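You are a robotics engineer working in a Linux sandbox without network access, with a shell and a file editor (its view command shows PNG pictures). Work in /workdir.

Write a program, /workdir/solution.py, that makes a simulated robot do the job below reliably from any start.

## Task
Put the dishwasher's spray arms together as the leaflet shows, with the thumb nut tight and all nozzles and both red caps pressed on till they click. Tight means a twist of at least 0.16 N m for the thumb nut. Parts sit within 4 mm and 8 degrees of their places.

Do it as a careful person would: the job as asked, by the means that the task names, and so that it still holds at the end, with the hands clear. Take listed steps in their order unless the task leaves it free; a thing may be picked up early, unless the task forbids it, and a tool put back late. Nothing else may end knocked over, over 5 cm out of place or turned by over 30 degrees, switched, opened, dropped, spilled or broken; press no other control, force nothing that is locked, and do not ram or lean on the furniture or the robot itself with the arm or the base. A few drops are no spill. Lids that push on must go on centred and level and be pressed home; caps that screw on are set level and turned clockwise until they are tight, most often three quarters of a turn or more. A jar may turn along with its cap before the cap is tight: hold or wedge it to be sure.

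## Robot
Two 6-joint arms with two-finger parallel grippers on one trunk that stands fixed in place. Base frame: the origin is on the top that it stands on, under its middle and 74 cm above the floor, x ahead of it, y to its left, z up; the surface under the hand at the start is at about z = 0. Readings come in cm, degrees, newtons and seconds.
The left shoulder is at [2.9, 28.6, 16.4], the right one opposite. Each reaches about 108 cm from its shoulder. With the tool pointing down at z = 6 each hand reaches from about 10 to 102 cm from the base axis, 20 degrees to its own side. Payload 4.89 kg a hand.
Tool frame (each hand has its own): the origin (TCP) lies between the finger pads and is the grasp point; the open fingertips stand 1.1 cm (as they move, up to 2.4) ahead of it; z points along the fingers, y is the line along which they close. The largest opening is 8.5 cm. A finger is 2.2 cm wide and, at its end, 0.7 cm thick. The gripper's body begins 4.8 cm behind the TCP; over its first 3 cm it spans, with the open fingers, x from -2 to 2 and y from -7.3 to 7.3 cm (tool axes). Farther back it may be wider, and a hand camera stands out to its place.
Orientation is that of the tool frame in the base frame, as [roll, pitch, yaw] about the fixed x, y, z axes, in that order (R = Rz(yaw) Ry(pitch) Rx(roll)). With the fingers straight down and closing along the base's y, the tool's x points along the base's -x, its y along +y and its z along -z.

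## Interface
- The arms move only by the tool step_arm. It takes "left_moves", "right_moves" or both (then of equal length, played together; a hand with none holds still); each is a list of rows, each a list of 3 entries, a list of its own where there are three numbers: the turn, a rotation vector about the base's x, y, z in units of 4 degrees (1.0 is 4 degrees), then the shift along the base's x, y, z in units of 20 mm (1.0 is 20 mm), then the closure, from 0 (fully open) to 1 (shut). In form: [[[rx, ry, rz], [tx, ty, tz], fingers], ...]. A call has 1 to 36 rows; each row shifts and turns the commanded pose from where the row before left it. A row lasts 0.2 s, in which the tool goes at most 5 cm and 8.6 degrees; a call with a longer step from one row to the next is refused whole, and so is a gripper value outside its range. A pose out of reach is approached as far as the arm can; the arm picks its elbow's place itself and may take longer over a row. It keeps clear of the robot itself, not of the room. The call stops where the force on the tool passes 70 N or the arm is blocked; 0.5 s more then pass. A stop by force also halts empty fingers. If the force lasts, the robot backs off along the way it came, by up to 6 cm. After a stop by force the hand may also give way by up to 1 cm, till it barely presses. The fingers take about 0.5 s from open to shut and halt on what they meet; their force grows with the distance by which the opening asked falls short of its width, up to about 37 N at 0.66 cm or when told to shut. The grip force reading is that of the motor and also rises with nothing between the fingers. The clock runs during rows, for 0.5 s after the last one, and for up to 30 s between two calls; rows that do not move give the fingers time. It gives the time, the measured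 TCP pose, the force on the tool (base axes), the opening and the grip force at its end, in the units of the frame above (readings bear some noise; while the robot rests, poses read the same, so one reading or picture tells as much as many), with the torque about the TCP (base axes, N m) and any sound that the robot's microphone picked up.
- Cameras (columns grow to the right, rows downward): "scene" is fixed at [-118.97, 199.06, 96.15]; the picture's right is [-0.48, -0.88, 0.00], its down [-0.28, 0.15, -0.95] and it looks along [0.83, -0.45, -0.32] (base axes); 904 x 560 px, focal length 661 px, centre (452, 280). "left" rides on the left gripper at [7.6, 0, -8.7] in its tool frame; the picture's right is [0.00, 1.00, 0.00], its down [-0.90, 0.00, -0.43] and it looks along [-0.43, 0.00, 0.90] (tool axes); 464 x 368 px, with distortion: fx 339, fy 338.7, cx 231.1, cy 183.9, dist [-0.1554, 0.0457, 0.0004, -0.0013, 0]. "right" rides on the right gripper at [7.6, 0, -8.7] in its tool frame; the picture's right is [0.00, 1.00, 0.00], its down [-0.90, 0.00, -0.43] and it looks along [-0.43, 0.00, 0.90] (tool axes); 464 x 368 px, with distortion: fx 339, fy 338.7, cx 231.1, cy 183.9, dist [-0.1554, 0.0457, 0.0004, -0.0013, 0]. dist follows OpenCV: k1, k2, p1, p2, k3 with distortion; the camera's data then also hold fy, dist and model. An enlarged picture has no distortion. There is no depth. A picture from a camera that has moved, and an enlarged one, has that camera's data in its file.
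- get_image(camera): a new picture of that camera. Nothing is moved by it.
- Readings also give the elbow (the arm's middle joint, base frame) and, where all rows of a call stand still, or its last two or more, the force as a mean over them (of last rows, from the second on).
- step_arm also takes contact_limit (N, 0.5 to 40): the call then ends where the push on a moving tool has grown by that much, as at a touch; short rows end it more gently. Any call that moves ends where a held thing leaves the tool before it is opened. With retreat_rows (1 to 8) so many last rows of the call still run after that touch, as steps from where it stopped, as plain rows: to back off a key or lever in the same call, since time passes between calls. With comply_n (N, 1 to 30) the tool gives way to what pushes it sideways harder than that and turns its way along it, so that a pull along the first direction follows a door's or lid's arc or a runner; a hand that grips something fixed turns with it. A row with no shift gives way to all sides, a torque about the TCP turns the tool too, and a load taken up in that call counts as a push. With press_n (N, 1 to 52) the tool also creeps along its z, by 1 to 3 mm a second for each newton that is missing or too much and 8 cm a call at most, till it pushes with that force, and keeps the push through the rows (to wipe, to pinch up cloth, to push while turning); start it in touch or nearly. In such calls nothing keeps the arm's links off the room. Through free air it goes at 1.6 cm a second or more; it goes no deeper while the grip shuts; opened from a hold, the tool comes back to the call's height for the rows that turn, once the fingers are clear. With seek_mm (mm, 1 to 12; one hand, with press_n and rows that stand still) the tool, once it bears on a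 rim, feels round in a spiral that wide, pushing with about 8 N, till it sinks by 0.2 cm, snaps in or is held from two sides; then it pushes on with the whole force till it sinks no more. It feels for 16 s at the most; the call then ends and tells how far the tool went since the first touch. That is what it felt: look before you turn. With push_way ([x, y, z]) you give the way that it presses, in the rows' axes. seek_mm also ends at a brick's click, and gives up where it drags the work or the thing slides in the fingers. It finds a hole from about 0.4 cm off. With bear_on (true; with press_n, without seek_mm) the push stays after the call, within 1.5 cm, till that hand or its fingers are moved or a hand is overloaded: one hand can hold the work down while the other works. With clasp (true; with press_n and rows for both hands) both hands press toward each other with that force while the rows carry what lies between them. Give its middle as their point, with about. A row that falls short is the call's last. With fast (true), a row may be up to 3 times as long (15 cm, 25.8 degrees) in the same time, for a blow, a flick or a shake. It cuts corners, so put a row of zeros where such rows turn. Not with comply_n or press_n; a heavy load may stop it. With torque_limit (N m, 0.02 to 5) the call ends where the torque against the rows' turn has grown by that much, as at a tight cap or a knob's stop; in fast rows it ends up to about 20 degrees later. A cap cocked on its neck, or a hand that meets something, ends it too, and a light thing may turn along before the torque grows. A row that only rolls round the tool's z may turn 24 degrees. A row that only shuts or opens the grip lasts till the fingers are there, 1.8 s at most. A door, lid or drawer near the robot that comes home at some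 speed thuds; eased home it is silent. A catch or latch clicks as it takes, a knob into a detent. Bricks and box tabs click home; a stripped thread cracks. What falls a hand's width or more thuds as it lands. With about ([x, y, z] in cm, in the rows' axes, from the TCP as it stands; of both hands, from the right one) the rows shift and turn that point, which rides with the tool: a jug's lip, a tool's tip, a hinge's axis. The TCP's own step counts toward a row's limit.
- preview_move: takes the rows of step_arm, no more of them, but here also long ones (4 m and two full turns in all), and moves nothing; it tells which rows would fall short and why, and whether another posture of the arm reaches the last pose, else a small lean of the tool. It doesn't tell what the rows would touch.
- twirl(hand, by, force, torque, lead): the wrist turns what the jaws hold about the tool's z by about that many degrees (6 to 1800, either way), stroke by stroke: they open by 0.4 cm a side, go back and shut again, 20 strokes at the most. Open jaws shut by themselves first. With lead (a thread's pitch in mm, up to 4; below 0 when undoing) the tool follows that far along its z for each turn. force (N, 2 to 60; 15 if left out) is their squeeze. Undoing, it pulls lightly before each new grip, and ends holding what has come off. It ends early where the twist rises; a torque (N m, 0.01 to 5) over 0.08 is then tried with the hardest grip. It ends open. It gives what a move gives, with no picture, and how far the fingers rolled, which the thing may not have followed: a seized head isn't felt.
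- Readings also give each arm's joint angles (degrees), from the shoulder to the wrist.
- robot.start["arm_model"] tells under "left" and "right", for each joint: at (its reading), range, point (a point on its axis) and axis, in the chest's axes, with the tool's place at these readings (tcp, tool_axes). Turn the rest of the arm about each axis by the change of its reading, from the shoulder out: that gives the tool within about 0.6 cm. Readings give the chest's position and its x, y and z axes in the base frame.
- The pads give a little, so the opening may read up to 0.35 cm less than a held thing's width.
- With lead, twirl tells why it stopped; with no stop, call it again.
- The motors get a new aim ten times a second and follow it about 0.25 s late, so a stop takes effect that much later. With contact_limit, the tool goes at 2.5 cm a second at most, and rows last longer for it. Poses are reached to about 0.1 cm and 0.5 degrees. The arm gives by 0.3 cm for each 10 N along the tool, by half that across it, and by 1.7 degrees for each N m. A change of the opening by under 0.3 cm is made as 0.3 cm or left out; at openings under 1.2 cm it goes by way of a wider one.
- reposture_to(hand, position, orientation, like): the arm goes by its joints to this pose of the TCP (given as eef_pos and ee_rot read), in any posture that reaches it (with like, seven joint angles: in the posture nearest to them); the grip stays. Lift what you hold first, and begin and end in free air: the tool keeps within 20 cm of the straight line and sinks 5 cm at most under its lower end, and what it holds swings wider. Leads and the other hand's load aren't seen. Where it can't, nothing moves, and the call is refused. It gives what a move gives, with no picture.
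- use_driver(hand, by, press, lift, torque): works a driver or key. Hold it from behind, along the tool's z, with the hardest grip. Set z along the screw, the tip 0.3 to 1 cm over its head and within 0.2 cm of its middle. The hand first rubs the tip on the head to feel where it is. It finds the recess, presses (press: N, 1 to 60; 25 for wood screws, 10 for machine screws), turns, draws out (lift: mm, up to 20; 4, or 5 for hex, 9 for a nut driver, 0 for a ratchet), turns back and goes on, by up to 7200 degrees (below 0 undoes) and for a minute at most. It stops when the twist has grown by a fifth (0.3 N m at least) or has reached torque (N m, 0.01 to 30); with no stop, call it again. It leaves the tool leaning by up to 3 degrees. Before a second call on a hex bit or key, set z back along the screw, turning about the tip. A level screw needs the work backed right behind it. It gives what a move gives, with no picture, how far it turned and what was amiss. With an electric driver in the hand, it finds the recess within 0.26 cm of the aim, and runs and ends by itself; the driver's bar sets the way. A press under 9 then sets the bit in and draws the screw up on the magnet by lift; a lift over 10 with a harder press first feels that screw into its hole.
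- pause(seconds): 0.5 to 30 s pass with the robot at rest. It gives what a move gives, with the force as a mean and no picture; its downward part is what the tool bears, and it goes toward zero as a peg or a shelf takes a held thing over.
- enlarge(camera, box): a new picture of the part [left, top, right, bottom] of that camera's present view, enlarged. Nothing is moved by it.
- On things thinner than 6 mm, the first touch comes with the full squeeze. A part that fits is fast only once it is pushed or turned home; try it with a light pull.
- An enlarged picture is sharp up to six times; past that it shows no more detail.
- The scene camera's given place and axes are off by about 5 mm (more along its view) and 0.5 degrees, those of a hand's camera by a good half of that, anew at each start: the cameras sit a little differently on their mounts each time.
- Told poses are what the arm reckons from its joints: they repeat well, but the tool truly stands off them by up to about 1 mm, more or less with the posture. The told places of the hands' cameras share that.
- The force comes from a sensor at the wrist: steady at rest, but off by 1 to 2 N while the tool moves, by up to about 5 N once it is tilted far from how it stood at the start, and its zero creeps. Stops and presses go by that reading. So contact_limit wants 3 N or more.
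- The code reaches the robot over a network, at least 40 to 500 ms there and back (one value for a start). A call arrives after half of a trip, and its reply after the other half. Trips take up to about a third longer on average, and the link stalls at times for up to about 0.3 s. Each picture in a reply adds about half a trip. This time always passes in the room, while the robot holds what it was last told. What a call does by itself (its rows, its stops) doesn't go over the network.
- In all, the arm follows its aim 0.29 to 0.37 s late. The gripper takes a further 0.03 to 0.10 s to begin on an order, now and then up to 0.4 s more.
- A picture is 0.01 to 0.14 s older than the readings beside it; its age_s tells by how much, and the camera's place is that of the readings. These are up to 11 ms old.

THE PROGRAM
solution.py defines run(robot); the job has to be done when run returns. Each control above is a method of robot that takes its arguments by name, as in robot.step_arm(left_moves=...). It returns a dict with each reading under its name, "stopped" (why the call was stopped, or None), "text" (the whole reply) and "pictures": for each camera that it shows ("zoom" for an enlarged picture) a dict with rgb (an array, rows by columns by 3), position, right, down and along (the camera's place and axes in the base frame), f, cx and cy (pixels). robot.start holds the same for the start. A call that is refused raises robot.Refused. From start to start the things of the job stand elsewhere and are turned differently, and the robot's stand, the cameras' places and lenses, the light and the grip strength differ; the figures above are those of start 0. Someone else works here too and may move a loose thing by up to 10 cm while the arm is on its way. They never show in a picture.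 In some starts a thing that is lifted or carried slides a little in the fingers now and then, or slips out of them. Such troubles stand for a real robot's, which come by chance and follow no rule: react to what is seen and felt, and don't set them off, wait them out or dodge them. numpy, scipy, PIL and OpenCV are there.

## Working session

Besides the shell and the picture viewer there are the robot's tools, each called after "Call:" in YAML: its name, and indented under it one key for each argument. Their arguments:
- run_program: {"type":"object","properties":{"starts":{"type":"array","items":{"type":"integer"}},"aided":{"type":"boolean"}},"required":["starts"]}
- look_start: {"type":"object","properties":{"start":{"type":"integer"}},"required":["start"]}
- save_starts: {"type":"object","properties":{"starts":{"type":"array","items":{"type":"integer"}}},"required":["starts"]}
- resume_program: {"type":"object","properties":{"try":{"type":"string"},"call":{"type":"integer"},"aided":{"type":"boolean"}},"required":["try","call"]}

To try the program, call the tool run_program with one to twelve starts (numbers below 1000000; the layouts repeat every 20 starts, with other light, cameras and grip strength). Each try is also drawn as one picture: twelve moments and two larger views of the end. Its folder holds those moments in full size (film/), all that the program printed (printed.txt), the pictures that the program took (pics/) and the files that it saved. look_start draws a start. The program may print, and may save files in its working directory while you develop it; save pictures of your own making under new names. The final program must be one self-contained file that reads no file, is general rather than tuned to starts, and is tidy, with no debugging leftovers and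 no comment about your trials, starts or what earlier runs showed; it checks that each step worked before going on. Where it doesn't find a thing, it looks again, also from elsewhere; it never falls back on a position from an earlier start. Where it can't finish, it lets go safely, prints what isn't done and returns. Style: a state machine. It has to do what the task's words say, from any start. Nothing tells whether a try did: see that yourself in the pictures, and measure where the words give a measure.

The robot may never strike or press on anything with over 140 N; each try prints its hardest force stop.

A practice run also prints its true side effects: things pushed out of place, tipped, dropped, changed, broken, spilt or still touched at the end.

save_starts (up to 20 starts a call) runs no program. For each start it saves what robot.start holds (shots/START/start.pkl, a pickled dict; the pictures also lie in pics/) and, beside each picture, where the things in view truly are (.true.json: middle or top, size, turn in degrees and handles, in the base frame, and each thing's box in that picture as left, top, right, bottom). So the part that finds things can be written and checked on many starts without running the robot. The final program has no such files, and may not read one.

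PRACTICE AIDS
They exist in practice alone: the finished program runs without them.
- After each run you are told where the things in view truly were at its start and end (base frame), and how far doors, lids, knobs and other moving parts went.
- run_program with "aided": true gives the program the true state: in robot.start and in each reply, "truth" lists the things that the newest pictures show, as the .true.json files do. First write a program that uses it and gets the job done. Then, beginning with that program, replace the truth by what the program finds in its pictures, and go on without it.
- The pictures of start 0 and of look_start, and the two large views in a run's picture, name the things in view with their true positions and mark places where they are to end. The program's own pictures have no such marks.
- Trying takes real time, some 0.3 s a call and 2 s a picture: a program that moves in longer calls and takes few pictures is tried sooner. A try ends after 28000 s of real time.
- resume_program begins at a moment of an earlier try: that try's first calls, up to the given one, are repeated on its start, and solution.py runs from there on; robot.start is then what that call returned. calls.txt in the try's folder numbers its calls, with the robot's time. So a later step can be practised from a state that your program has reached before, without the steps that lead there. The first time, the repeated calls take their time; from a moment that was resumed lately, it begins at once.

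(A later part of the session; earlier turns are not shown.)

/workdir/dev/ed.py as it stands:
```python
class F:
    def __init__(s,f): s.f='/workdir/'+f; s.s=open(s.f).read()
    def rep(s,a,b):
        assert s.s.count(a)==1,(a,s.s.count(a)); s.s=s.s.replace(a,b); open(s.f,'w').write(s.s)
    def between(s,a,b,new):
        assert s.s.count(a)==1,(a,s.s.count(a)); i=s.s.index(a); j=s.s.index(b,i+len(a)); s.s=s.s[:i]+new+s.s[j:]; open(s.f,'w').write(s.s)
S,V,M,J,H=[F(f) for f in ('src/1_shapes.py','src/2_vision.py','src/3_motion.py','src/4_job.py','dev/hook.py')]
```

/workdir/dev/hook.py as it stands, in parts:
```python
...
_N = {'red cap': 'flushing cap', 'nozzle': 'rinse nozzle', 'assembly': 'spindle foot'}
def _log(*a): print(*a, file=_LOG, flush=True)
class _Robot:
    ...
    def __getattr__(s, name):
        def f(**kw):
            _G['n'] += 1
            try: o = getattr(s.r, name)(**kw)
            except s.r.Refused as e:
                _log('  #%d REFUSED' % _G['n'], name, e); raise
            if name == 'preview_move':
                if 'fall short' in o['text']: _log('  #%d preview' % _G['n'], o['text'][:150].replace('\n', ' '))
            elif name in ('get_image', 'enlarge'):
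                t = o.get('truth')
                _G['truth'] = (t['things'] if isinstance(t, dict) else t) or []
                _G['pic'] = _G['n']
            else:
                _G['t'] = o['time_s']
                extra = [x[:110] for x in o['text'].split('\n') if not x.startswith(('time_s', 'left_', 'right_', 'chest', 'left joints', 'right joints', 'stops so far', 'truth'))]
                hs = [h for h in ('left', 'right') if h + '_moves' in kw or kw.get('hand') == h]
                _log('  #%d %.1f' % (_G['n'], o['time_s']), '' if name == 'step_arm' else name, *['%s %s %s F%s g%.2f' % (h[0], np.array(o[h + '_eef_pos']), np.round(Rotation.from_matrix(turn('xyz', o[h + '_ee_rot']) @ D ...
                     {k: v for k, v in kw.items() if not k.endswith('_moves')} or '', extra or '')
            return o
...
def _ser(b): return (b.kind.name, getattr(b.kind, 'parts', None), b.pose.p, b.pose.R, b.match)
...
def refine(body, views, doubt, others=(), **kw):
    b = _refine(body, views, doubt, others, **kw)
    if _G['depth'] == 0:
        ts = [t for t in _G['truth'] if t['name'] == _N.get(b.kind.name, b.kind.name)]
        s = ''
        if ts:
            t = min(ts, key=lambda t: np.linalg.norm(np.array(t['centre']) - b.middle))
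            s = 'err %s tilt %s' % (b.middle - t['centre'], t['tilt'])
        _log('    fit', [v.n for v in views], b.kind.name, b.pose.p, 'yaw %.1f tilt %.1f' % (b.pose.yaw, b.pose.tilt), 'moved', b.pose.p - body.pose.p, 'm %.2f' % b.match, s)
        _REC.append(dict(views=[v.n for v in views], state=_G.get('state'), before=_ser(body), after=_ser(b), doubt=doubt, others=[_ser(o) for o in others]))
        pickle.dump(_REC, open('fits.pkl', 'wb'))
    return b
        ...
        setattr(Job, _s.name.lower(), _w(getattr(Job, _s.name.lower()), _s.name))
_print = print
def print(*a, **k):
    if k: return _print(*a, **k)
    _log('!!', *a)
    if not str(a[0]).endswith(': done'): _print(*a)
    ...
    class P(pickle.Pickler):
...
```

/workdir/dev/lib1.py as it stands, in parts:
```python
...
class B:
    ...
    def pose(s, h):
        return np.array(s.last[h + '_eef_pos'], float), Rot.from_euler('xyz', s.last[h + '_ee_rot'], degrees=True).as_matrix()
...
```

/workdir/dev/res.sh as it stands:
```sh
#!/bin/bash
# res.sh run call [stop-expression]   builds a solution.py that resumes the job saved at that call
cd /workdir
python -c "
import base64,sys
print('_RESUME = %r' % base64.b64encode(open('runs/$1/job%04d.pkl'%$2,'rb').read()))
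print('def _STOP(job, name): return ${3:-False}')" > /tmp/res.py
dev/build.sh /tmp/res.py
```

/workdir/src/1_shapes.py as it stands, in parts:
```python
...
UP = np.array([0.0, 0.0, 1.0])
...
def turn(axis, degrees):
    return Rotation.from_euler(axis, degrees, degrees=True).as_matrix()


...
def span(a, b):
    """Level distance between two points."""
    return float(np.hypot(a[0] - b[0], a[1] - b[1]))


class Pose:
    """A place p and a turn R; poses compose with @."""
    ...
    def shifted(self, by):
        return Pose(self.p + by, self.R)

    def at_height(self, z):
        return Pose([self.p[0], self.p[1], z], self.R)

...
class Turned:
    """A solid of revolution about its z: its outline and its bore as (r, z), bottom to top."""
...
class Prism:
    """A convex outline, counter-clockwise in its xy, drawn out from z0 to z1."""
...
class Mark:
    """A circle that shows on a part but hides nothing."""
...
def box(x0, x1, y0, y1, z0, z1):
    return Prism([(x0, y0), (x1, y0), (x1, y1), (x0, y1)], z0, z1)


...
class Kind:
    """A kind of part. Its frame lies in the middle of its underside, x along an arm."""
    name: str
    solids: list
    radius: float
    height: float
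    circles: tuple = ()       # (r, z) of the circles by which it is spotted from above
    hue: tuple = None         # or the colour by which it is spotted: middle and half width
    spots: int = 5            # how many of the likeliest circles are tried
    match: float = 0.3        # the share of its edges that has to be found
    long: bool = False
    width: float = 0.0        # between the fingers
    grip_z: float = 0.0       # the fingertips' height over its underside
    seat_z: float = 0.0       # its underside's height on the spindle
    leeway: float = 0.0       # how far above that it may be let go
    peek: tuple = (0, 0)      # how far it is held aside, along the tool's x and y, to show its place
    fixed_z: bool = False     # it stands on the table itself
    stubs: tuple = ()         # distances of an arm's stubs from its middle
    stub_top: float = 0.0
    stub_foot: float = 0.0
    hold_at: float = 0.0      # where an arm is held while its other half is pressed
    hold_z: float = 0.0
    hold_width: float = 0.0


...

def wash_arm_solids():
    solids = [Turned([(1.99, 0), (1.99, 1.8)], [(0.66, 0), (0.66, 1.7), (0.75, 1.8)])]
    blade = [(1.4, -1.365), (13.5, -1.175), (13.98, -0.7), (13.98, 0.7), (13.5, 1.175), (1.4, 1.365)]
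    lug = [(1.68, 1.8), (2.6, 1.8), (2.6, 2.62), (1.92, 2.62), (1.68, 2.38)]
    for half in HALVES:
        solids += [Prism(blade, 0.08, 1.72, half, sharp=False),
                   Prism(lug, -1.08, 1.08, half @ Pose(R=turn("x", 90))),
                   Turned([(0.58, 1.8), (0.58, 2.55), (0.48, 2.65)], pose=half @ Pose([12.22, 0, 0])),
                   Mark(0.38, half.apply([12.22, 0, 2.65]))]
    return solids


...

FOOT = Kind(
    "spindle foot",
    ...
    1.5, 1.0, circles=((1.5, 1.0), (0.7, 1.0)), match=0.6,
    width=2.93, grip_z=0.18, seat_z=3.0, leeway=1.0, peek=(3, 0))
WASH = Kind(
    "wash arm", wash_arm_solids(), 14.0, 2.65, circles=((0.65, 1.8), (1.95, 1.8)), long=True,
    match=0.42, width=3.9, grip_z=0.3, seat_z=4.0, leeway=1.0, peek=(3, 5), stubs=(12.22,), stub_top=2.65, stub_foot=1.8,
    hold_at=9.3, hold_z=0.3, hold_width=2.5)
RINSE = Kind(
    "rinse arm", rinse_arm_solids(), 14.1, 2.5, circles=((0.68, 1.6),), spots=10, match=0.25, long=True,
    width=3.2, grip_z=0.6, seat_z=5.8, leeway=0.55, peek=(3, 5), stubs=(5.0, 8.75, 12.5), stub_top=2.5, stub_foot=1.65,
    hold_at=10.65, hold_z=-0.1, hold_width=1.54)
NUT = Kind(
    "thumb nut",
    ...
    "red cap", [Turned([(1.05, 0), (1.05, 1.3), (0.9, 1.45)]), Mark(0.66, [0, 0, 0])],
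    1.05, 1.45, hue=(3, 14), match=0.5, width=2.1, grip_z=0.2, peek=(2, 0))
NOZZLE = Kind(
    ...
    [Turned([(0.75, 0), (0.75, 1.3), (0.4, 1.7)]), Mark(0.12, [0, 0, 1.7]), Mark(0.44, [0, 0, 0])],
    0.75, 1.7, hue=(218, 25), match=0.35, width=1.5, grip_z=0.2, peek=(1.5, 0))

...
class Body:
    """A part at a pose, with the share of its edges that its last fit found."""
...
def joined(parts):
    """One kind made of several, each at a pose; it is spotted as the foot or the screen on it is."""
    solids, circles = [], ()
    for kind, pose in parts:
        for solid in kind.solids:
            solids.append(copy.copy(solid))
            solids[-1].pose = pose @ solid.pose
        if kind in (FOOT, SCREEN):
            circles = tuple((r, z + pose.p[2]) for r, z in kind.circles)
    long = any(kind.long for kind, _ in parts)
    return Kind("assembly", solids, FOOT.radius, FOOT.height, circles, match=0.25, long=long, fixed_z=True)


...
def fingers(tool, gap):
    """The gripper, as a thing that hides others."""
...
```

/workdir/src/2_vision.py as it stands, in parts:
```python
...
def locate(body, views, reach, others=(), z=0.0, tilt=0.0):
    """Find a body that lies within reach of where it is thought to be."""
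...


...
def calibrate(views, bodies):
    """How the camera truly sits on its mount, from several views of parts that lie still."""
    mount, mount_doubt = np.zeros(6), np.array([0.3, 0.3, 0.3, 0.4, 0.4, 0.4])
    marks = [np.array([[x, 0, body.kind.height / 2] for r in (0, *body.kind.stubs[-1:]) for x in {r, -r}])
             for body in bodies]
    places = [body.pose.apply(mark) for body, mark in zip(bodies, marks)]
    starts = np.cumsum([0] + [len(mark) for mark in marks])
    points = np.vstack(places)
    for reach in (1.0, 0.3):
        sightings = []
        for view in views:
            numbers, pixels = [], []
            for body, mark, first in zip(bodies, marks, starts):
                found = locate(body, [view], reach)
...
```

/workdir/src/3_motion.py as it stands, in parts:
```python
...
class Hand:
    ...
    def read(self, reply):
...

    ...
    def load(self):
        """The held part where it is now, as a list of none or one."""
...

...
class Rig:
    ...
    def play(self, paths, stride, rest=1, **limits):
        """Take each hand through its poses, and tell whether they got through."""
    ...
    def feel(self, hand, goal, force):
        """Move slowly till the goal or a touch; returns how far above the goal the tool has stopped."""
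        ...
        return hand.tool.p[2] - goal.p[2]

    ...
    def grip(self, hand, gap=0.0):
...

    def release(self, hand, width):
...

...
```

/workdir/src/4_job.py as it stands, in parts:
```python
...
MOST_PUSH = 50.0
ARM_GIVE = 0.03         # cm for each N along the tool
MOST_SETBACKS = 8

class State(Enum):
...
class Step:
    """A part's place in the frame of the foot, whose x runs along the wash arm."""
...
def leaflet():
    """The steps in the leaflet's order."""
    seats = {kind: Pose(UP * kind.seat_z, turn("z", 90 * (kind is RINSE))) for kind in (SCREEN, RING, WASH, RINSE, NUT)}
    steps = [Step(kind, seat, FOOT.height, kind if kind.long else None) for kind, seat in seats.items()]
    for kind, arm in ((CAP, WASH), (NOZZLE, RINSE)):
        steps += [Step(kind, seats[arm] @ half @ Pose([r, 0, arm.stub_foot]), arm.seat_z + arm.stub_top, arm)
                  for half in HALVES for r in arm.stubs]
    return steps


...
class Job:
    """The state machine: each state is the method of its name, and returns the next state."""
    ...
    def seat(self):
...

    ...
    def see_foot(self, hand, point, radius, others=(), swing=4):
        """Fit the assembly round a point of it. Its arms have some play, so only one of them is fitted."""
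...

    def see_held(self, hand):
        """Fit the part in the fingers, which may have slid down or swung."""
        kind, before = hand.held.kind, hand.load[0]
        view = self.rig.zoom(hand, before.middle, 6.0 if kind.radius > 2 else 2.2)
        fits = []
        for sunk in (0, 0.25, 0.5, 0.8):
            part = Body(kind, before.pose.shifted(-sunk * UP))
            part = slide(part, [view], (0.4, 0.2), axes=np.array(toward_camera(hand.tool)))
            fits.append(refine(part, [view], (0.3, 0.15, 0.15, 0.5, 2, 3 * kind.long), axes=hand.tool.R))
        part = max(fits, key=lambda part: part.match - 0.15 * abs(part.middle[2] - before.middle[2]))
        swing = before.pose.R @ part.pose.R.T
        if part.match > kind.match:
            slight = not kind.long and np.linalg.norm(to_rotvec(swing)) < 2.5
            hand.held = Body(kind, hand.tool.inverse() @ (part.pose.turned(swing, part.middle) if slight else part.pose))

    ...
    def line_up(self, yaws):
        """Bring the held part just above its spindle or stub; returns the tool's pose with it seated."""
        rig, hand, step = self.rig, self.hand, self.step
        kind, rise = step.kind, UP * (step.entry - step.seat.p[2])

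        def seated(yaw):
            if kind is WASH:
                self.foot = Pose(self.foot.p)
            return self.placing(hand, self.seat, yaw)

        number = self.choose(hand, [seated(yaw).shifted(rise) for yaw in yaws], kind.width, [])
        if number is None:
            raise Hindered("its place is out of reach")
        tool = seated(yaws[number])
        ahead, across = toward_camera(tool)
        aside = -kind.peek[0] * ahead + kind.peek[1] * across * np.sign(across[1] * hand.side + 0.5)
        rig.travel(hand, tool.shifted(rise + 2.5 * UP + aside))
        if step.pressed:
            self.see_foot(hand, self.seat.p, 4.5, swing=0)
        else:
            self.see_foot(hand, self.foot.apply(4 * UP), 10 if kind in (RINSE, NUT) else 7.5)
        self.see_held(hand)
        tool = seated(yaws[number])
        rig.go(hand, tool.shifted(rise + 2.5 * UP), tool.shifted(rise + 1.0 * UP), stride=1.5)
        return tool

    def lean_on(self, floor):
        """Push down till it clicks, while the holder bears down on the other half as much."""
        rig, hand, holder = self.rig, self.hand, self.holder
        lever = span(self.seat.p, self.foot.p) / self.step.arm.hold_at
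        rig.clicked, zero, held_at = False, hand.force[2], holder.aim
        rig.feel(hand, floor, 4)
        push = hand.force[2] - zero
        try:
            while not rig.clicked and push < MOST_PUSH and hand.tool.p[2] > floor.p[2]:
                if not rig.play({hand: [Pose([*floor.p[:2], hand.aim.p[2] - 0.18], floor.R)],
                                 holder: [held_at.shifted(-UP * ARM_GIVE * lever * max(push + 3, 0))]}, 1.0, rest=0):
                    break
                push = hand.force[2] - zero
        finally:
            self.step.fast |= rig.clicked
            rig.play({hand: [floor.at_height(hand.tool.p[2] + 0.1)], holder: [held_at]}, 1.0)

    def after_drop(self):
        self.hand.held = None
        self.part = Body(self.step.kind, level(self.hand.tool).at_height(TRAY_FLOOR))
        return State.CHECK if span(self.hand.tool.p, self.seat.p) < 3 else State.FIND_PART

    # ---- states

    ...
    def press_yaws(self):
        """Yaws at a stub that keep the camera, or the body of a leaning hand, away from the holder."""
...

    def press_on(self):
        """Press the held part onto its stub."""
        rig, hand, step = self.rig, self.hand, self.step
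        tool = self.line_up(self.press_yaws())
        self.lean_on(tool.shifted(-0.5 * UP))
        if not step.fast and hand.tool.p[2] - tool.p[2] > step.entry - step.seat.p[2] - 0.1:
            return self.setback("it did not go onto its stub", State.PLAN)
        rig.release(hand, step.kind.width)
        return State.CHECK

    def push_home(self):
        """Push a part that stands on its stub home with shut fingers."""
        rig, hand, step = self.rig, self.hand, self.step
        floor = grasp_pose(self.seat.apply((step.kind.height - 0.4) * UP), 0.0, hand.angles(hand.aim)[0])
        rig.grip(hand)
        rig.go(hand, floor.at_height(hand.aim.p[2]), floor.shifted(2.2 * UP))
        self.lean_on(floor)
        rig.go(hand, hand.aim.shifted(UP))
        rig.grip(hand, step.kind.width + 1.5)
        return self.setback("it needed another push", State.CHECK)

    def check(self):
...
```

```bash
cd /workdir; python - <<'E'
exec(open('/workdir/dev/ed.py').read())
S.between('def wash_arm_solids():','FOOT = Kind(','''WASH_STUB = Kind(
    "stub", [Turned([(0.595, -0.08), (0.595, 0.76), (0.5, 0.86)]), Mark(0.38, [0, 0, 0.86])], 0.6, 0.86, match=0.4)
RINSE_STUB = Kind(
    "stub", [Turned([(0.645, -0.4), (0.645, 0), (0.36, 0.001), (0.36, 0.69), (0.255, 0.8)])], 0.65, 0.8, match=0.4)
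WASH_STUBS = [Pose([12.22, 0, 1.8])]
RINSE_STUBS = [Pose([r, 0, 1.7]) for r in (5.0, 8.77, 12.54)]


def solids_at(kind, pose):
    """A kind's solids, moved to a pose."""
    solids = [copy.copy(solid) for solid in kind.solids]
    for solid in solids:
        solid.pose = pose @ solid.pose
    return solids


def wash_arm_solids():
    solids = [Turned([(1.99, 0), (1.99, 1.8)], [(0.66, 0), (0.66, 1.7), (0.75, 1.8)])]
    blade = [(1.4, -1.365), (13.5, -1.185), (13.98, -0.7), (13.98, 0.7), (13.5, 1.185), (1.4, 1.365)]
    lug = [(1.68, 1.8), (2.6, 1.8), (2.6, 2.62), (1.92, 2.62), (1.68, 2.38)]
    for half in HALVES:
        solids += [Prism(blade, 0.08, 1.7, half, sharp=False), Prism(lug, -1.08, 1.08, half @ Pose(R=turn("x", 90)))]
        solids += [solid for stub in WASH_STUBS for solid in solids_at(WASH_STUB, half @ stub)]
    return solids


def rinse_arm_solids():
    solids = [box(-1.58, 1.58, -1.58, 1.58, 0, 1.6), Mark(0.7, [0, 0, 1.6])]
    for half in HALVES:
        solids.append(Turned([(0.77, 1.58), (0.77, 14.0), (0.57, 14.2)], pose=half @ Pose([0, 0, 0.8], turn("y", 90))))
        solids += [solid for stub in RINSE_STUBS for solid in solids_at(RINSE_STUB, half @ stub)]
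    return solids


''')
S.rep('''    stubs: tuple = ()         # distances of an arm's stubs from its middle
    stub_top: float = 0.0
    stub_foot: float = 0.0
''','''    stub: "Kind" = None       # an arm's kind of stub
    stubs: tuple = ()         # and where they stand on one half of it
''')
S.rep('WASH_STUBS = [Pose([12.22, 0, 1.8])]','WASH_STUBS = (Pose([12.22, 0, 1.8]),)')
S.rep('[Pose([r, 0, 1.7]) for r in (5.0, 8.77, 12.54)]','tuple(Pose([r, 0, 1.7]) for r in (5.0, 8.77, 12.54))')
S.between('WASH = Kind(','NUT = Kind(','''WASH = Kind(
    "wash arm", wash_arm_solids(), 14.0, 2.65, circles=((0.65, 1.8), (1.95, 1.8)), match=0.42, long=True,
    width=3.9, grip_z=0.3, seat_z=4.0, leeway=1.0, peek=(3, 5),
    stub=WASH_STUB, stubs=WASH_STUBS, hold_at=9.3, hold_z=0.3, hold_width=2.5)
RINSE = Kind(
    "rinse arm", rinse_arm_solids(), 14.2, 2.5, circles=((0.68, 1.6),), spots=10, match=0.25, long=True,
    width=3.2, grip_z=0.6, seat_z=5.8, leeway=0.55, peek=(3, 5),
    stub=RINSE_STUB, stubs=RINSE_STUBS, hold_at=10.65, hold_z=-0.1, hold_width=1.54)
''')
S.rep('''        for solid in kind.solids:
            solids.append(copy.copy(solid))
            solids[-1].pose = pose @ solid.pose
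''','''        solids += solids_at(kind, pose)
''')
S.rep('peek=(2, 0))','peek=(3, 0))'); S.rep('peek=(1.5, 0))','peek=(3, 0))')
V.between('    marks = [np.array(','    places = ','''    marks = [np.array([UP * body.kind.height / 2] + [(half @ stub).p for stub in body.kind.stubs[-1:] for half in HALVES])
             for body in bodies]
''')
J.rep('''        steps += [Step(kind, seats[arm] @ half @ Pose([r, 0, arm.stub_foot]), arm.seat_z + arm.stub_top, arm)
                  for half in HALVES for r in arm.stubs]
''','''        places = [seats[arm] @ half @ stub for half in HALVES for stub in arm.stubs]
        steps += [Step(kind, place, place.p[2] + arm.stub.height, arm) for place in places]
''')
J.rep('''            self.see_foot(hand, self.seat.p, 4.5, swing=0)
''','''            self.see_stub(hand)
''')
J.rep('''    def see_held(self, hand):''','''    def see_stub(self, hand):
        """Fit the arm round the step's stub, and then that stub alone."""
        view = self.see_foot(hand, self.seat.p, 3.2, swing=0)
        stub = locate(Body(self.step.arm.stub, self.seat), [view], 0.25, hand.load)
        if stub.match > stub.kind.match:
            self.foot = self.foot.shifted(stub.pose.p - self.seat.p)

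    def see_held(self, hand):''')
J.between('    def lean_on(self, floor):','    def after_drop(','''    def lean_on(self, floor):
        """Push down till it clicks, giving way sideways, while the holder bears down on the other half as much."""
        rig, hand, holder = self.rig, self.hand, self.holder
        lever = span(self.seat.p, self.foot.p) / self.step.arm.hold_at
        rig.clicked, zero, held_at = False, hand.force, holder.aim
        rig.feel(hand, floor, 3)
        hand.aim = floor.at_height(hand.aim.p[2])
        try:
            for count in range(40):
                *aside, push = hand.force - zero
                if rig.clicked or push > MOST_PUSH or hand.tool.p[2] < floor.p[2]:
                    break
                centring = count < 8 and push > 5 and np.hypot(*aside) > 1.0
                down = 0.0 if centring else 0.1 if push < 8 else 0.16
                shift = np.r_[np.clip(SIDE_GIVE * np.array(aside), -0.06, 0.06), -down]
                counter = held_at.shifted(-UP * ARM_GIVE * lever * max(push + 20 * down, 0))
                if not rig.play({hand: [hand.aim.shifted(shift)], holder: [counter]}, 1.0, rest=0):
                    break
        finally:
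            self.step.fast |= rig.clicked
            rig.play({hand: [hand.aim.at_height(hand.tool.p[2] + 0.1)], holder: [held_at]}, 1.0)

''')
J.rep('''ARM_GIVE = 0.03         # cm for each N along the tool
''','''ARM_GIVE, SIDE_GIVE = 0.03, 0.015       # cm for each N, along the tool and across it
''')
J.rep('''        rig, hand, step = self.rig, self.hand, self.step
        tool = self.line_up(self.press_yaws())
''','''        rig, hand, step = self.rig, self.hand, self.step
        tool = self.line_up(self.press_yaws())
''')
J.rep('''        rig.release(hand, step.kind.width)
        return State.CHECK

    def push_home''','''        rig.release(hand, step.kind.width)
        self.let_arm_settle()
        return State.CHECK

    def push_home''')
J.rep('''        rig.grip(hand, step.kind.width + 1.5)
''','''        rig.grip(hand, step.kind.width + 1.5)
        self.let_arm_settle()
''')
J.rep('''    def after_drop(self):''','''    def let_arm_settle(self):
        """Grip the arm afresh, so that it lies level again if it has slid in the holder's fingers."""
        self.rig.grip(self.holder, self.step.arm.hold_width + 0.7)
        self.rig.grip(self.holder)

    def after_drop(self):''')
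H.rep("'truth'))]","'truth', 'head pan'))]")
H.rep("    if _G['depth'] == 0:\n","    if _G['depth'] == 0 and b.match > 0:\n")
H.rep('''_print = print''','''def _held(f):
    def g(self, hand):
        b0 = hand.load[0]; _G['depth'] += 1
        try: f(self, hand)
        finally: _G['depth'] -= 1
        b = hand.load[0]; ts = [t for t in _G['truth'] if t['name'] == _N.get(b.kind.name, b.kind.name)]
        t = min(ts, key=lambda t: np.linalg.norm(np.array(t['centre']) - b.middle)) if ts else None
        _log('    held [%d]' % _G['pic'], b.kind.name, b.pose.p, 'tilt %.1f' % b.pose.tilt, 'moved', (b.middle - b0.middle) @ hand.tool.R, 'err %s tilt %s' % (b.middle - t['centre'], t['tilt']) if t else '')
        _REC.append(dict(views=[_G['pic']], state=_G.get('state'), before=_ser(b0), after=_ser(b), doubt=None, others=[]))
    return g
Job.see_held = _held(Job.see_held)
_print = print''')
E
grep -n "== .*" runs/016_start47/log.txt | sed -n '26,36p'; ls runs/016_start47/job* | tr '\n' ' ' | sed 's/runs.016_start47.//g'
```

```text
184:== TURN_ARMS red cap left call 136 t 423.6 cpu 16
194:== HOLD_ARM red cap left call 146 t 443.2 cpu 17
200:== PICK red cap left call 152 t 456.1 cpu 17
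208:== PRESS_ON red cap left call 160 t 469.4 cpu 17
225:== CHECK red cap left call 174 t 490.9 cpu 18
230:== TURN_ARMS red cap left call 176 t 492.8 cpu 18
242:== HOLD_ARM red cap left call 188 t 521.2 cpu 19
248:== PICK red cap left call 194 t 534.1 cpu 19
256:== PRESS_ON red cap left call 202 t 547.4 cpu 19
271:== CHECK red cap left call 214 t 565.7 cpu 20
276:== TURN_ARMS nozzle right call 216 t 567.8 cpu 20
job0019.pkl job0027.pkl job0035.pkl job0037.pkl job0044.pkl job0052.pkl job0054.pkl job0063.pkl job0070.pkl job0078.pkl job0080.pkl job0088.pkl job0096.pkl job0098.pkl job0105.pkl job0116.pkl job0118.pkl job0122.pkl job0124.pkl job0128.pkl job0130.pkl job0134.pkl job0136.pkl job0146.pkl job0152.pkl job0160.pkl job0174.pkl job0176.pkl job0188.pkl job0194.pkl job0202.pkl job0214.pkl job0216.pkl job0228.pkl job0234.pkl job0241.pkl job0257.pkl job0259.pkl job0266.pkl job0281.pkl job0283.pkl job0290.pkl job0314.pkl job0332.pkl 
```

```bash
cd /workdir; python - <<'E'
exec(open('/workdir/dev/ed.py').read())
J.rep('''        hand.aim = floor.at_height(hand.aim.p[2])
''','')
E
dev/res.sh 016_start47 216
```

```text
1547 solution.py
```

Call:
resume_program:
  try: "016_start47"
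  call: 216
  aided: true

```text
start 47: the program ran to its end; ended at 978 s after 241 calls; force stops 0; side effects: none; picture: runs/017_start47/film.png
truly, at the start (base frame, cm): spindle foot middle [36.7, 2.0, 4.6], turned 40.0 degrees; filter screen middle [47.1, 36.4, 1.1], turned -92.0 degrees; wash arm middle [39.6, 24.7, 1.7], turned -2.0 degrees; rinse arm middle [37.5, -31.5, 1.7], turned -90.0 degrees; thumb nut middle [47.5, -43.0, 1.2], turned 0.0 degrees; wash arm leaflet middle [64.5, -5.0, 13.3], turned -90.0 degrees; left wash arm tray middle [39.9, 32.2, 0.7], turned -92.0 degrees; right wash arm tray middle [37.5, -39.5, 0.7], turned -90.0 degrees
truly, at the end (base frame, cm): spindle foot middle [36.6, 1.9, 4.6], turned 36.0 degrees; filter screen middle [36.7, 1.9, 1.9], turned -95.0 degrees; wash arm middle [36.6, 1.9, 5.3], turned -179.0 degrees; rinse arm middle [36.5, 1.9, 7.1], turned -177.0 degrees; rinse nozzle middle [37.1, -10.7, 8.4], turned -43.0 degrees; rinse nozzle middle [36.9, -6.9, 8.4], turned -43.0 degrees; rinse nozzle middle [36.8, -3.1, 8.4], turned 93.0 degrees; right wash arm tray middle [37.5, -39.5, 0.7], turned -90.0 degrees; left wash arm tray middle [39.9, 32.2, 0.7], turned -92.0 degrees; red staff t-shirt middle [18.8, -68.7, 4.4], its own corners (two of the hem, then the upper outer ends) [[17.9, -59.3, 0.5], [20.7, -69.7, 0.2], [5.8, -60.6, 1.2], [24.7, -61.7, 0.1]], the middle of its top edge [15.5, -79.8, 0.5], 12% lying open
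The spray arms are together.
```

```bash
cd /workdir; cat > dev/press.py <<'E'
import sys,re,glob,numpy as np
A=lambda s:np.array(s.split(),float)
for run in sorted(sum([glob.glob(a) for a in sys.argv[1:] if a!='-v'],[])):
    L=open(run+'/log.txt').read().split('\n'); print(run)
    blocks=[]; 
    for l in L:
        if l.startswith('=='): blocks.append([l])
        elif blocks: blocks[-1].append(l)
    for b,nx in zip(blocks,blocks[1:]+[['']]):
        if b[0].split()[1] in('PRESS_ON','PUSH_HOME'):
            h='l' if ' left ' in b[0] else 'r'; out=[]; P=[]; z=None; prev=None; lean=yaw=0; F=[]
            for l in b:
                m=re.findall(r'([lr]) \[([^]]*)\] \[([^]]*)\] F\[([^]]*)\]',l)
                if 'contact_limit' in l and z is None and prev: z=A(prev[3]); p0=A(prev[1])
                if len(m)==1: prev=m[0]
                if len(m)==2:
                    d={x[0]:x for x in m}; o='r' if h=='l' else 'l'
                    yaw,lean=A(d[h][2])[:2]; f=A(d[h][3])-z; P.append(A(d[h][1])); F.append(f)
                    out.append('%.2f:%.0f(%.0f,%.0f)/%.0f%s'%(P[-1][2],f[2],f[0],f[1],A(d[o][3])[2],'*' if 'snap' in l else ''))
            f=[l for l in nx if 'fit' in l and 'assembly' not in l and 'stub' not in l]
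            st=[re.search(r'moved (\[[^]]*\]) m (\S+)',l).groups() for l in b if 'fit' in l and 'stub' in l]
            if len(P)<2: print('  ',b[0],[l for l in b if l.startswith('!!')]); continue
            c,s=np.cos(np.radians(yaw)),np.sin(np.radians(yaw)); dx=P[-2]-p0
            print(' ',' '.join(b[0].split()[1:3])[:10],b[0].split('call ')[1].split()[0],'y%.0f l%.0f'%(yaw,lean),'n%d'%len(P),'z0 %.2f'%P[0][2],'max %.0f'%max(f[2] for f in F),'snap' if any('*' in o for o in out) else 'NO','gave %.2f %.2f'%(c*dx[0]+s*dx[1],-s*dx[0]+c*dx[1]),'stub m',st[-1][1] if st else '','|',re.sub(r'.*yaw \S+ |moved \[[^]]*\]','',f[-1].strip()) if f else '',[l[3:] for l in b+nx if l.startswith('!!') and not l.endswith('done')] or '')
            if '-v' in sys.argv: print('      ',' '.join(out))
E
python dev/press.py 'runs/017*' -v
```

```text
runs/017_start47
  PRESS_ON n 241 y96 l-0 n15 z0 10.96 max 24 snap gave -0.12 0.05 stub m 0.76 | tilt 0.0  m 0.81 err [ 0.03  0.11 -0.07] tilt 0 
       10.96:3(-1,-1)/1 10.94:5(0,0)/2 10.94:5(-1,-1)/3 10.94:5(-1,-1)/3 10.94:5(0,0)/3 10.92:7(0,-0)/3 10.87:10(-0,-1)/3 10.85:12(-1,-1)/6 10.82:17(-1,-2)/6 10.65:16(-1,-2)/8 10.62:20(-2,-2)/8 10.57:22(-1,-2)/9 10.54:24(-0,-0)/11 10.21:21(-0,0)/11* 10.23:-2(1,1)/0
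  PRESS_ON n 274 y96 l0 n13 z0 10.86 max 19 snap gave -0.13 0.01 stub m 0.75 | tilt 0.0  m 0.68 err [-0.05  0.19 -0.14] tilt 0 
       10.86:2(-0,-1)/1 10.87:4(-0,-0)/3 10.85:5(-0,-1)/4 10.84:8(-1,-1)/6 10.82:7(1,-0)/6 10.79:10(-1,-2)/7 10.77:10(0,-0)/7 10.76:12(-2,-2)/9 10.61:14(-2,-2)/11 10.56:16(-2,-1)/12 10.51:19(-2,-1)/14 10.26:16(-0,0)/15* 10.30:-2(2,3)/1
  PRESS_ON n 305 y96 l0 n16 z0 10.84 max 22 snap gave -0.09 -0.01 stub m 0.72 | tilt 0.0  m 0.81 err [-0.02  0.18 -0.26] tilt 0 
       10.84:-1(0,-0)/1 10.80:1(0,-1)/1 10.77:4(-0,-1)/4 10.74:7(1,0)/6 10.75:7(-1,1)/8 10.75:8(-1,1)/8 10.73:8(-1,-1)/8 10.74:8(-0,-1)/8 10.73:10(0,-0)/11 10.69:13(-0,-0)/14 10.59:15(-1,-1)/17 10.54:17(-1,-0)/20 10.42:20(-2,-1)/20 10.39:22(-2,-1)/24 10.12:18(0,0)/23* 10.22:-4(3,4)/1
  PRESS_ON n 357 y93 l-0 n16 z0 10.84 max 16 snap gave -0.15 -0.03 stub m 0.70 | tilt 0.0  m 0.85 err [-0.06  0.02  0.03] tilt 0 
       10.84:3(-0,-1)/1 10.84:6(-1,-1)/4 10.84:6(-0,-1)/3 10.84:6(-0,-1)/3 10.84:6(-0,-1)/3 10.80:3(-0,0)/3 10.81:6(-1,-1)/3 10.81:6(-1,-1)/4 10.80:8(0,0)/4 10.73:8(1,-1)/4 10.71:10(0,-0)/6 10.61:13(-0,-0)/6 10.55:16(-1,-1)/7 10.45:15(-1,-0)/9 10.21:15(-1,-1)/9* 10.24:-2(1,1)/1
  PRESS_ON n 392 y-43 l12 n17 z0 11.01 max 24 snap gave -0.03 0.00 stub m 0.74 | tilt 0.0  m 0.88 err [-0.1   0.05  0.03] tilt 0 
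       11.01:-2(0,0)/0 10.97:1(-0,-0)/1 10.96:4(-1,-0)/3 10.95:8(-1,-0)/6 10.95:7(-1,-0)/6 10.95:7(-1,-0)/6 10.95:7(0,1)/6 10.95:6(-0,1)/6 10.95:7(0,1)/6 10.92:10(-0,-3)/6 10.87:14(-1,0)/9 10.78:16(-2,1)/12 10.77:18(-2,0)/14 10.68:21(-1,-3)/14 10.61:24(-2,0)/18 10.32:19(-0,-1)/18* 10.39:-5(3,4)/1
  PRESS_ON n 428 y-43 l12 n15 z0 10.98 max 16 snap gave 0.06 -0.09 stub m 0.79 | tilt 0.0  m 0.87 err [-0.03  0.01  0.03] tilt 0 
       10.98:2(-0,0)/1 10.99:3(-0,0)/4 10.97:6(-1,0)/6 10.97:6(-1,0)/6 10.94:8(-1,0)/9 10.95:8(-1,-0)/9 10.95:8(-1,-0)/9 10.95:8(0,-1)/9 10.93:11(-2,-0)/12 10.91:15(-0,-2)/14 10.71:14(-1,0)/17 10.64:16(-1,-1)/17 10.43:15(0,1)/18 10.29:15(-0,-2)/18* 10.37:-2(1,1)/-0
```

```bash
cd /workdir; grep -h -B2 -A12 "left the tool" runs/016_start45/log.txt runs/015_start40/log.txt | cut -c1-200; grep -l "left the tool" runs/*/printed.txt; grep -h "held \[" runs/017*/log.txt | cut -c1-150;  grep -h -B3 -A8 "not where it was" runs/016_start47/log.txt | cut -c1-200
```

```text
  #25 48.6  l [48.02 39.23  3.02] [-0.1  0.1 -0.1] F[0.1 0.3 0.3] g5.64 {'contact_limit': 8} 
  #26 50.1  l [48.03 39.24  3.03] [-0.2  0.  -0.1] F[0.  0.3 0. ] g4.19  
  #27 52.1  l [47.98 39.24 14.  ] [-0.1  0.  -0. ] F[-0.1  0.4 -0.4] g0.00  ['stopped in row 7 (left hand): the held thing left the tool; the commanded pose is now the measured one']
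!! filter screen: it slipped out of the fingers
== FIND_PART filter screen left call 27 t 52.1 cpu 10
  #28 54.9  l [51.3  39.17 32.95] [-0.2 25.4 -0.1] F[-0.8  0.3  0.1] g0.00  
    sight 29 filter screen [([47.8, 39.3], 0.52)]
  #30 57.8  l [42.45 36.17 31.61] [30.   8.  -0.3] F[-0.4 -0.5  0.8] g0.00  
    fit [31] filter screen [47.93 39.36  0.4 ] yaw 0.0 tilt 0.0 moved [-0.    0.01  0.  ] m 0.73 err [ 0.03 -0.04  0.  ] tilt 0
  #32 61.0  l [42.6  42.42 31.69] [-30.1   7.9  -0.1] F[-0.4  0.1 -0.3] g0.00  
    fit [33] filter screen [47.95 39.34  0.4 ] yaw 0.0 tilt 0.0 moved [ 0.02 -0.02  0.  ] m 0.75 err [ 0.05 -0.06  0.  ] tilt 0
    fit [31, 33] filter screen [47.94 39.35  0.4 ] yaw 0.0 tilt 0.0 moved [-0.01  0.01 -0.  ] m 0.74 err [ 0.04 -0.05 -0.  ] tilt 0
== PICK filter screen left call 33 t 61.0 cpu 11
  #35 65.1  l [48.   39.35  7.07] [ 0.1 -0.1 -0.2] F[0.  0.  0.3] g5.64  
    fit [36] filter screen [47.95 39.39  0.34] yaw 0.0 tilt 0.0 moved [ 0.02 -0.02 -0.06] m 0.78 err [ 0.05 -0.01 -0.06] tilt 0
--
  #25 47.7  l [44.16 40.34  3.04] [-0.1  0.  -0. ] F[-0.4  0.4  0.1] g5.62 {'contact_limit': 8} 
  #26 49.6  l [44.16 40.33  3.05] [-0.1  0.  -0. ] F[-0.3 -0.1  0.4] g4.07  
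  #27 51.8  l [44.1  40.31 14.02] [ 0.  -0.1 -0. ] F[-0.3  0.2 -0.5] g0.00  ['stopped in row 7 (left hand): the held thing left the tool; the commanded pose is now the measured one']
!! filter screen: it slipped out of the fingers
== FIND_PART filter screen left call 27 t 51.8 cpu 12
  #28 54.6  l [47.45 40.34 33.01] [ 0.  25.7 -0.1] F[ 0.  -0.6 -0.7] g0.00  
    sight 29 filter screen [([43.9, 41.2], 0.5)]
  #30 57.4  l [38.58 38.15 31.67] [29.9  8.  -0.1] F[ 0.7 -0.3 -0.1] g0.00  
    fit [31] filter screen [44.02 41.27  0.4 ] yaw 0.0 tilt 0.0 moved [0.01 0.01 0.  ] m 0.69 err [-0.08 -0.03  0.  ] tilt 0
  #32 60.4  l [38.67 44.24 31.62] [-29.9   7.9   0.2] F[ 0.1 -0.5 -0.5] g0.00  
    fit [33] filter screen [44.05 41.25  0.4 ] yaw 0.0 tilt 0.0 moved [ 0.03 -0.03  0.  ] m 0.70 err [-0.05 -0.05  0.  ] tilt 0
    fit [31, 33] filter screen [44.04 41.26  0.36] yaw 0.0 tilt 0.0 moved [ 0.05  0.02 -0.04] m 0.68 err [-0.06 -0.04 -0.04] tilt 0
== PICK filter screen left call 33 t 60.4 cpu 12
  #35 64.2  l [43.99 41.24  6.98] [0.  0.  0.1] F[0.3 0.  0.2] g5.62  
    fit [36] filter screen [44.03 41.25  0.35] yaw 0.0 tilt 0.0 moved [-0.01 -0.02 -0.01] m 0.69 err [-0.07 -0.05 -0.05] tilt 0
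    held [245] nozzle [36.87 -0.15 10.96] tilt 0.0 moved [ 0.06 -0.01 -0.16] err [ 0.07 -0.05  0.21] tilt 0
    held [278] nozzle [37.21 -3.74 10.85] tilt 0.2 moved [ 0.05 -0.02 -0.11] err [ 0.01 -0.04  0.1 ] tilt 0
    held [309] nozzle [37.51 -7.55 10.87] tilt 0.2 moved [ 0.06 -0.04 -0.1 ] err [ 0.01 -0.05  0.12] tilt 0
    held [361] nozzle [36.64 -0.24 10.87] tilt 0.2 moved [ 0.03  0.01 -0.12] err [-0.06 -0.04  0.12] tilt 0
    held [396] nozzle [39.11 -8.95 10.84] tilt 0.3 moved [ 0.01 -0.03 -0.06] err [0.02 0.05 0.09] tilt 0
    held [432] nozzle [ 39.27 -12.67  10.8 ] tilt 0.2 moved [ 0.01 -0.03 -0.05] err [-0.03  0.03  0.05] tilt 0
== PICK wash arm left call 54 t 114.3 cpu 12
  #56 118.8  l [39.49 24.69  6.99] [-1.9  0.1  0.2] F[ 0.3 -0.4  0.3] g5.41  
    fit [57] wash arm [39.45 25.06  0.4 ] yaw 178.2 tilt 0.0 moved [-0.01  0.01 -0.  ] m 0.25 err [-0.65 -2.64  0.02] tilt 0
!! wash arm: it is not where it was
== FIND_PART wash arm left call 57 t 118.8 cpu 12
  #58 123.3  l [42.93 24.55 33.01] [-0.2 25.4 -0.2] F[ 1.5 -0.3  0. ] g5.41  
    sight 59 wash arm [([39.9, 27.6], 0.73)]
  #60 127.4  l [34.67 24.47 32.27] [30.1  7.7 -0.2] F[ 1.  -0.3  0.2] g5.41  
    fit [61] wash arm [39.93 27.67  0.4 ] yaw 178.5 tilt 0.0 moved [-0.    0.03  0.  ] m 0.74 err [-0.17 -0.03  0.02] tilt 0
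  #62 131.2  l [34.53 30.6  32.21] [-29.9   8.   -0.2] F[ 0.6 -0.6 -0.1] g5.41  
    fit [63] wash arm [39.98 27.65  0.4 ] yaw 178.6 tilt 0.0 moved [ 0.04 -0.02  0.  ] m 0.63 err [-0.12 -0.05  0.02] tilt 0
    fit [61, 63] wash arm [39.96 27.67  0.41] yaw 178.5 tilt 0.0 moved [0.05 0.02 0.01] m 0.69 err [-0.14 -0.03  0.03] tilt 0
```

```bash
cd /workdir; grep -il "held thing\|slip\|left the" runs/0*/printed.txt; for f in $(grep -il "held thing\|slip\|left the" runs/00*/printed.txt runs/01[0-3]*/printed.txt); do echo $f; grep -i -n -B2 "held thing\|slip\|left the" $f | cut -c1-200 | head -24; done; python - <<'E'
import re,glob
for f in sorted(glob.glob('/workdir/runs/016*/log.txt')):
    L=open(f).read().split('\n'); out=[]; seen=set()
    for l in L:
        m=re.match(r'\s+fit \[(\d+)\] (filter|bearing|wash|rinse|thumb|red|nozzle).*moved \[([^]]*)\] m (\S+) err \[([^]]*)\]',l)
        if l.startswith('=='): st=l
        if m and ('THREAD' in st or 'PRESS' in st) and m[1] not in seen:
            seen.add(m[1]); out.append('%s %.2f'%(m[2][:3],float(m[3].split()[2])-float(m[5].split()[2])))
    print(f[-12:-8],out)
E
```

```text
runs/015_start40/printed.txt
runs/016_start45/printed.txt
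rt44 ['fil 0.23', 'bea 0.12', 'was 0.13', 'rin 0.01', 'thu 0.06', 'red 0.08', 'red 0.05', 'noz 0.11', 'noz 0.05', 'noz 0.06', 'noz 0.07', 'noz 0.04', 'noz 0.03']
rt45 ['fil 0.07', 'bea 0.09', 'was 0.00', 'rin 0.03', 'thu 0.03', 'red 0.06', 'red -0.01', 'noz 0.08', 'noz 0.08', 'noz 0.02', 'noz 0.06', 'noz 0.02', 'noz 0.06']
rt46 ['fil 0.09', 'bea -0.03', 'was 0.06', 'rin 0.01', 'thu 0.08', 'red 0.04', 'red 0.01', 'noz 0.05', 'noz 0.01', 'noz 0.07']
rt47 ['fil -0.09', 'bea -0.04', 'was 0.01', 'rin 0.02', 'thu -0.09', 'red -0.08', 'red -0.05', 'noz -0.05', 'noz -0.05', 'noz -0.05']
```

```bash
cd /workdir; for r in runs/00[2-9]* runs/01[0-3]*; do echo "$r $(wc -l < $r/printed.txt) $(grep -c -i 'stopped\|STOP' $r/printed.txt)"; done; grep -h -i "stopped in" runs/00[2-9]*/printed.txt runs/01[0-3]*/printed.txt | grep -vi "force" | cut -c1-220 | head -20; head -c 1500 runs/006_start0/printed.txt
```

```text
runs/002_start1  
runs/003_start0 56 8
runs/004_start0 19 3
runs/005_start0 32 22
runs/006_start0 53 5
runs/007_start0 0 0
runs/008_start0 0 0
runs/009_start0 0 0
runs/010_start0 20 0
runs/011_start0 0 0
runs/012_start0 0 0
runs/013_start0 0 0
 right t 1.9 [40.0, -35.03, 29.94] [179.9, 0.2, 180.0] F [0.0, 0.3, 0.5] T [-0.04, 0.01, 0.0] gap 8.51 0.0 stop None []
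 left t 4.2 [38.0, 35.02, 20.0] [-179.8, 0.1, 180.0] F [0.4, 0.5, 0.4] T [-0.07, 0.04, 0.01] gap 8.51 0.0 stop None []
(0, 0, 0) (0, 0, 0) 0 -> 5.1 [38.04, 35.0, 20.04] [180.0, 0.0, 180.0] [0.4, 0.4, 0.2] 8.51 0.2 None
(0, 0, 0) (0, 0, 0) 0 -> 6.0 [38.04, 35.0, 20.04] [180.0, 0.0, 180.0] [0.5, 0.4, 0.4] 8.51 0.0 None
(0, 0, 0) (0, 0, 0) 0 -> 6.9 [38.04, 35.0, 20.04] [180.0, 0.0, 180.0] [0.4, 0.5, 0.2] 8.51 0.0 None
(0.03, 0, 0) (0, 0, 0) 0 -> 7.8 [38.04, 35.0, 20.04] [180.0, 0.0, 180.0] [0.5, 0.4, 0.3] 8.51 0.0 None
(0.03, 0, 0) (0, 0, 0) 0 -> 8.7 [38.04, 35.0, 20.04] [180.0, 0.0, 180.0] [0.6, 0.4, 0.3] 8.51 0.0 None
(0.03, 0, 0) (0, 0, 0) 0 -> 9.7 [38.12, 34.94, 20.05] [180.0, 0.0, 180.0] [0.5, 0.3, 0.6] 8.51 0.1 None
(0.03, 0, 0) (0, 0, 0) 0 -> 10.6 [38.16, 35.03, 20.06] [180.0, 0.0, 180.0] [0.2, 0.0, 0.3] 8.51 0.1 None
(-0.03, 0, 0) (0, 0, 0) 0 -> 11.5 [38.16, 35.03, 20.06] [180.0, 0.0, 180.0] [0.4, 0.3, 0.4] 8.51 0.0 None
(-0.03, 0, 0) (0, 0, 0) 0 -> 12.4 [38.02, 34.99, 20.05] [180.0, 0.0, 180.0] [-0.1, 0.0, 0.2] 8.51 0.0 None
(-0.03, 0, 0) (0, 0, 0) 0 -> 13.3 [38.02, 34.99, 20.06] [180.0, 0.0, 180.0] [0.0, 0.2, 0.3] 8.51 0.1 None
(0, 0.1, 0) (0, 0, 0) 0 -> 14.2 [38.1, 35.09, 20.03] [180.0, 0.0, 180.0] [-0.1, -0.1, 0.5] 8.51 0.1 None
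(0, 0.1, 0) (0, 0, 0) 0 -> 15.1 [38.04, 35.23, 20.02] [180.0, 0.0, 180.0] [0.0, 0.4, -0.1] 8.51 0.1 None
(0, 0.1, 0) (0, 0bash: runs/002_start1/printed.txt: No such file or directory
grep: runs/002_start1/printed.txt: No such file or directory
```

```bash
cd /workdir; python - <<'E'
import pickle,glob
for run in sorted(glob.glob('runs/016*')):
    out=[];last=None
    for f in sorted(glob.glob(run+'/v*.pkl')):
        d=pickle.load(open(f,'rb'))
        g={t['name']:t for t in d['truth']}
        if 'spindle foot' in g:
            y=(g['spindle foot']['yaw'],g['spindle foot']['centre'][:2])
            if y[0]!=last: out.append('%s %s %s'%(f[-8:-4],d['state'][:5],y))
            last=y[0]
    print(run[-2:],out)
E
grep -h "twirl" runs/016*/log.txt | cut -c1-20,75-95,160-330; grep -h "twirl" runs/016_start45/calls.txt
```

```text
44 ['0002 SURVE (120.0, [25.2, 8.2])']
45 ['0002 SURVE (101.0, [28.1, -4.8])', '0140 CHECK (97.0, [28.1, -4.8])']
46 ['0002 SURVE (5.0, [29.9, 0.7])', '0124 CHECK (0.0, [29.9, 0.6])']
47 ['0002 SURVE (40.0, [36.7, 2.0])', '0136 CHECK (36.0, [36.6, 1.9])']
  #110 255.7 twirl r0.4] g4.41 {'hand': ''fingers rolled: 1000.0', 'strokes: 7']
  #116 329.1 twirl r0. ] g4.49 {'hand': ''fingers rolled: 1000.0', 'strokes: 7']
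  #122 364.1 twirl r] g4.52 {'hand': 'rigngers rolled: 151.0', 'strokes: 4', 'stopped: the twist at the wrist rose to the torque asked for']
  #125 283.4 twirl r1  0.5] g4.39 {'hand'} ['fingers rolled: 1010.0', 'strokes: 7']
  #131 356.7 twirl r1  1.4] g4.49 {'hand'} ['fingers rolled: 1010.0', 'strokes: 7']
  #137 390.8 twirl r] g4.52 {'hand': 'rigngers rolled: 130.0', 'strokes: 4', 'stopped: the twist at the wrist rose to the torque asked for']
  #109 225.2 twirl r3 -0.7] g4.39 {'hand'} ['head pan, tilt: [0.0, 60.5]', 'fingers rolled: 1010.0', 'strokes: 7']
  #115 293.9 twirl r5 -0.7] g4.46 {'hand'} ['head pan, tilt: [0.0, 60.5]', 'fingers rolled: 1010.0', 'strokes: 7']
  #121 326.1 twirl r] g4.54 {'hand': 'rigad pan, tilt: [0.0, 60.5]', 'fingers rolled: 133.0', 'strokes: 4', 'stopped: the twist at the wrist rose to the torque asked for']
  #121 310.6 twirl r9 -0.2] g4.39 {'hand'} ['fingers rolled: 1010.0', 'strokes: 7']
  #127 383.8 twirl r  -0.3] g4.49 {'hand'} ['fingers rolled: 1010.0', 'strokes: 7']
  #133 420.4 twirl r4.39 {'hand': 'right'rs rolled: 185.0', 'strokes: 4', 'stopped: the twist at the wrist rose to the torque asked for']
125 283.4 s twirl
131 356.7 s twirl
137 390.8 s twirl
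```

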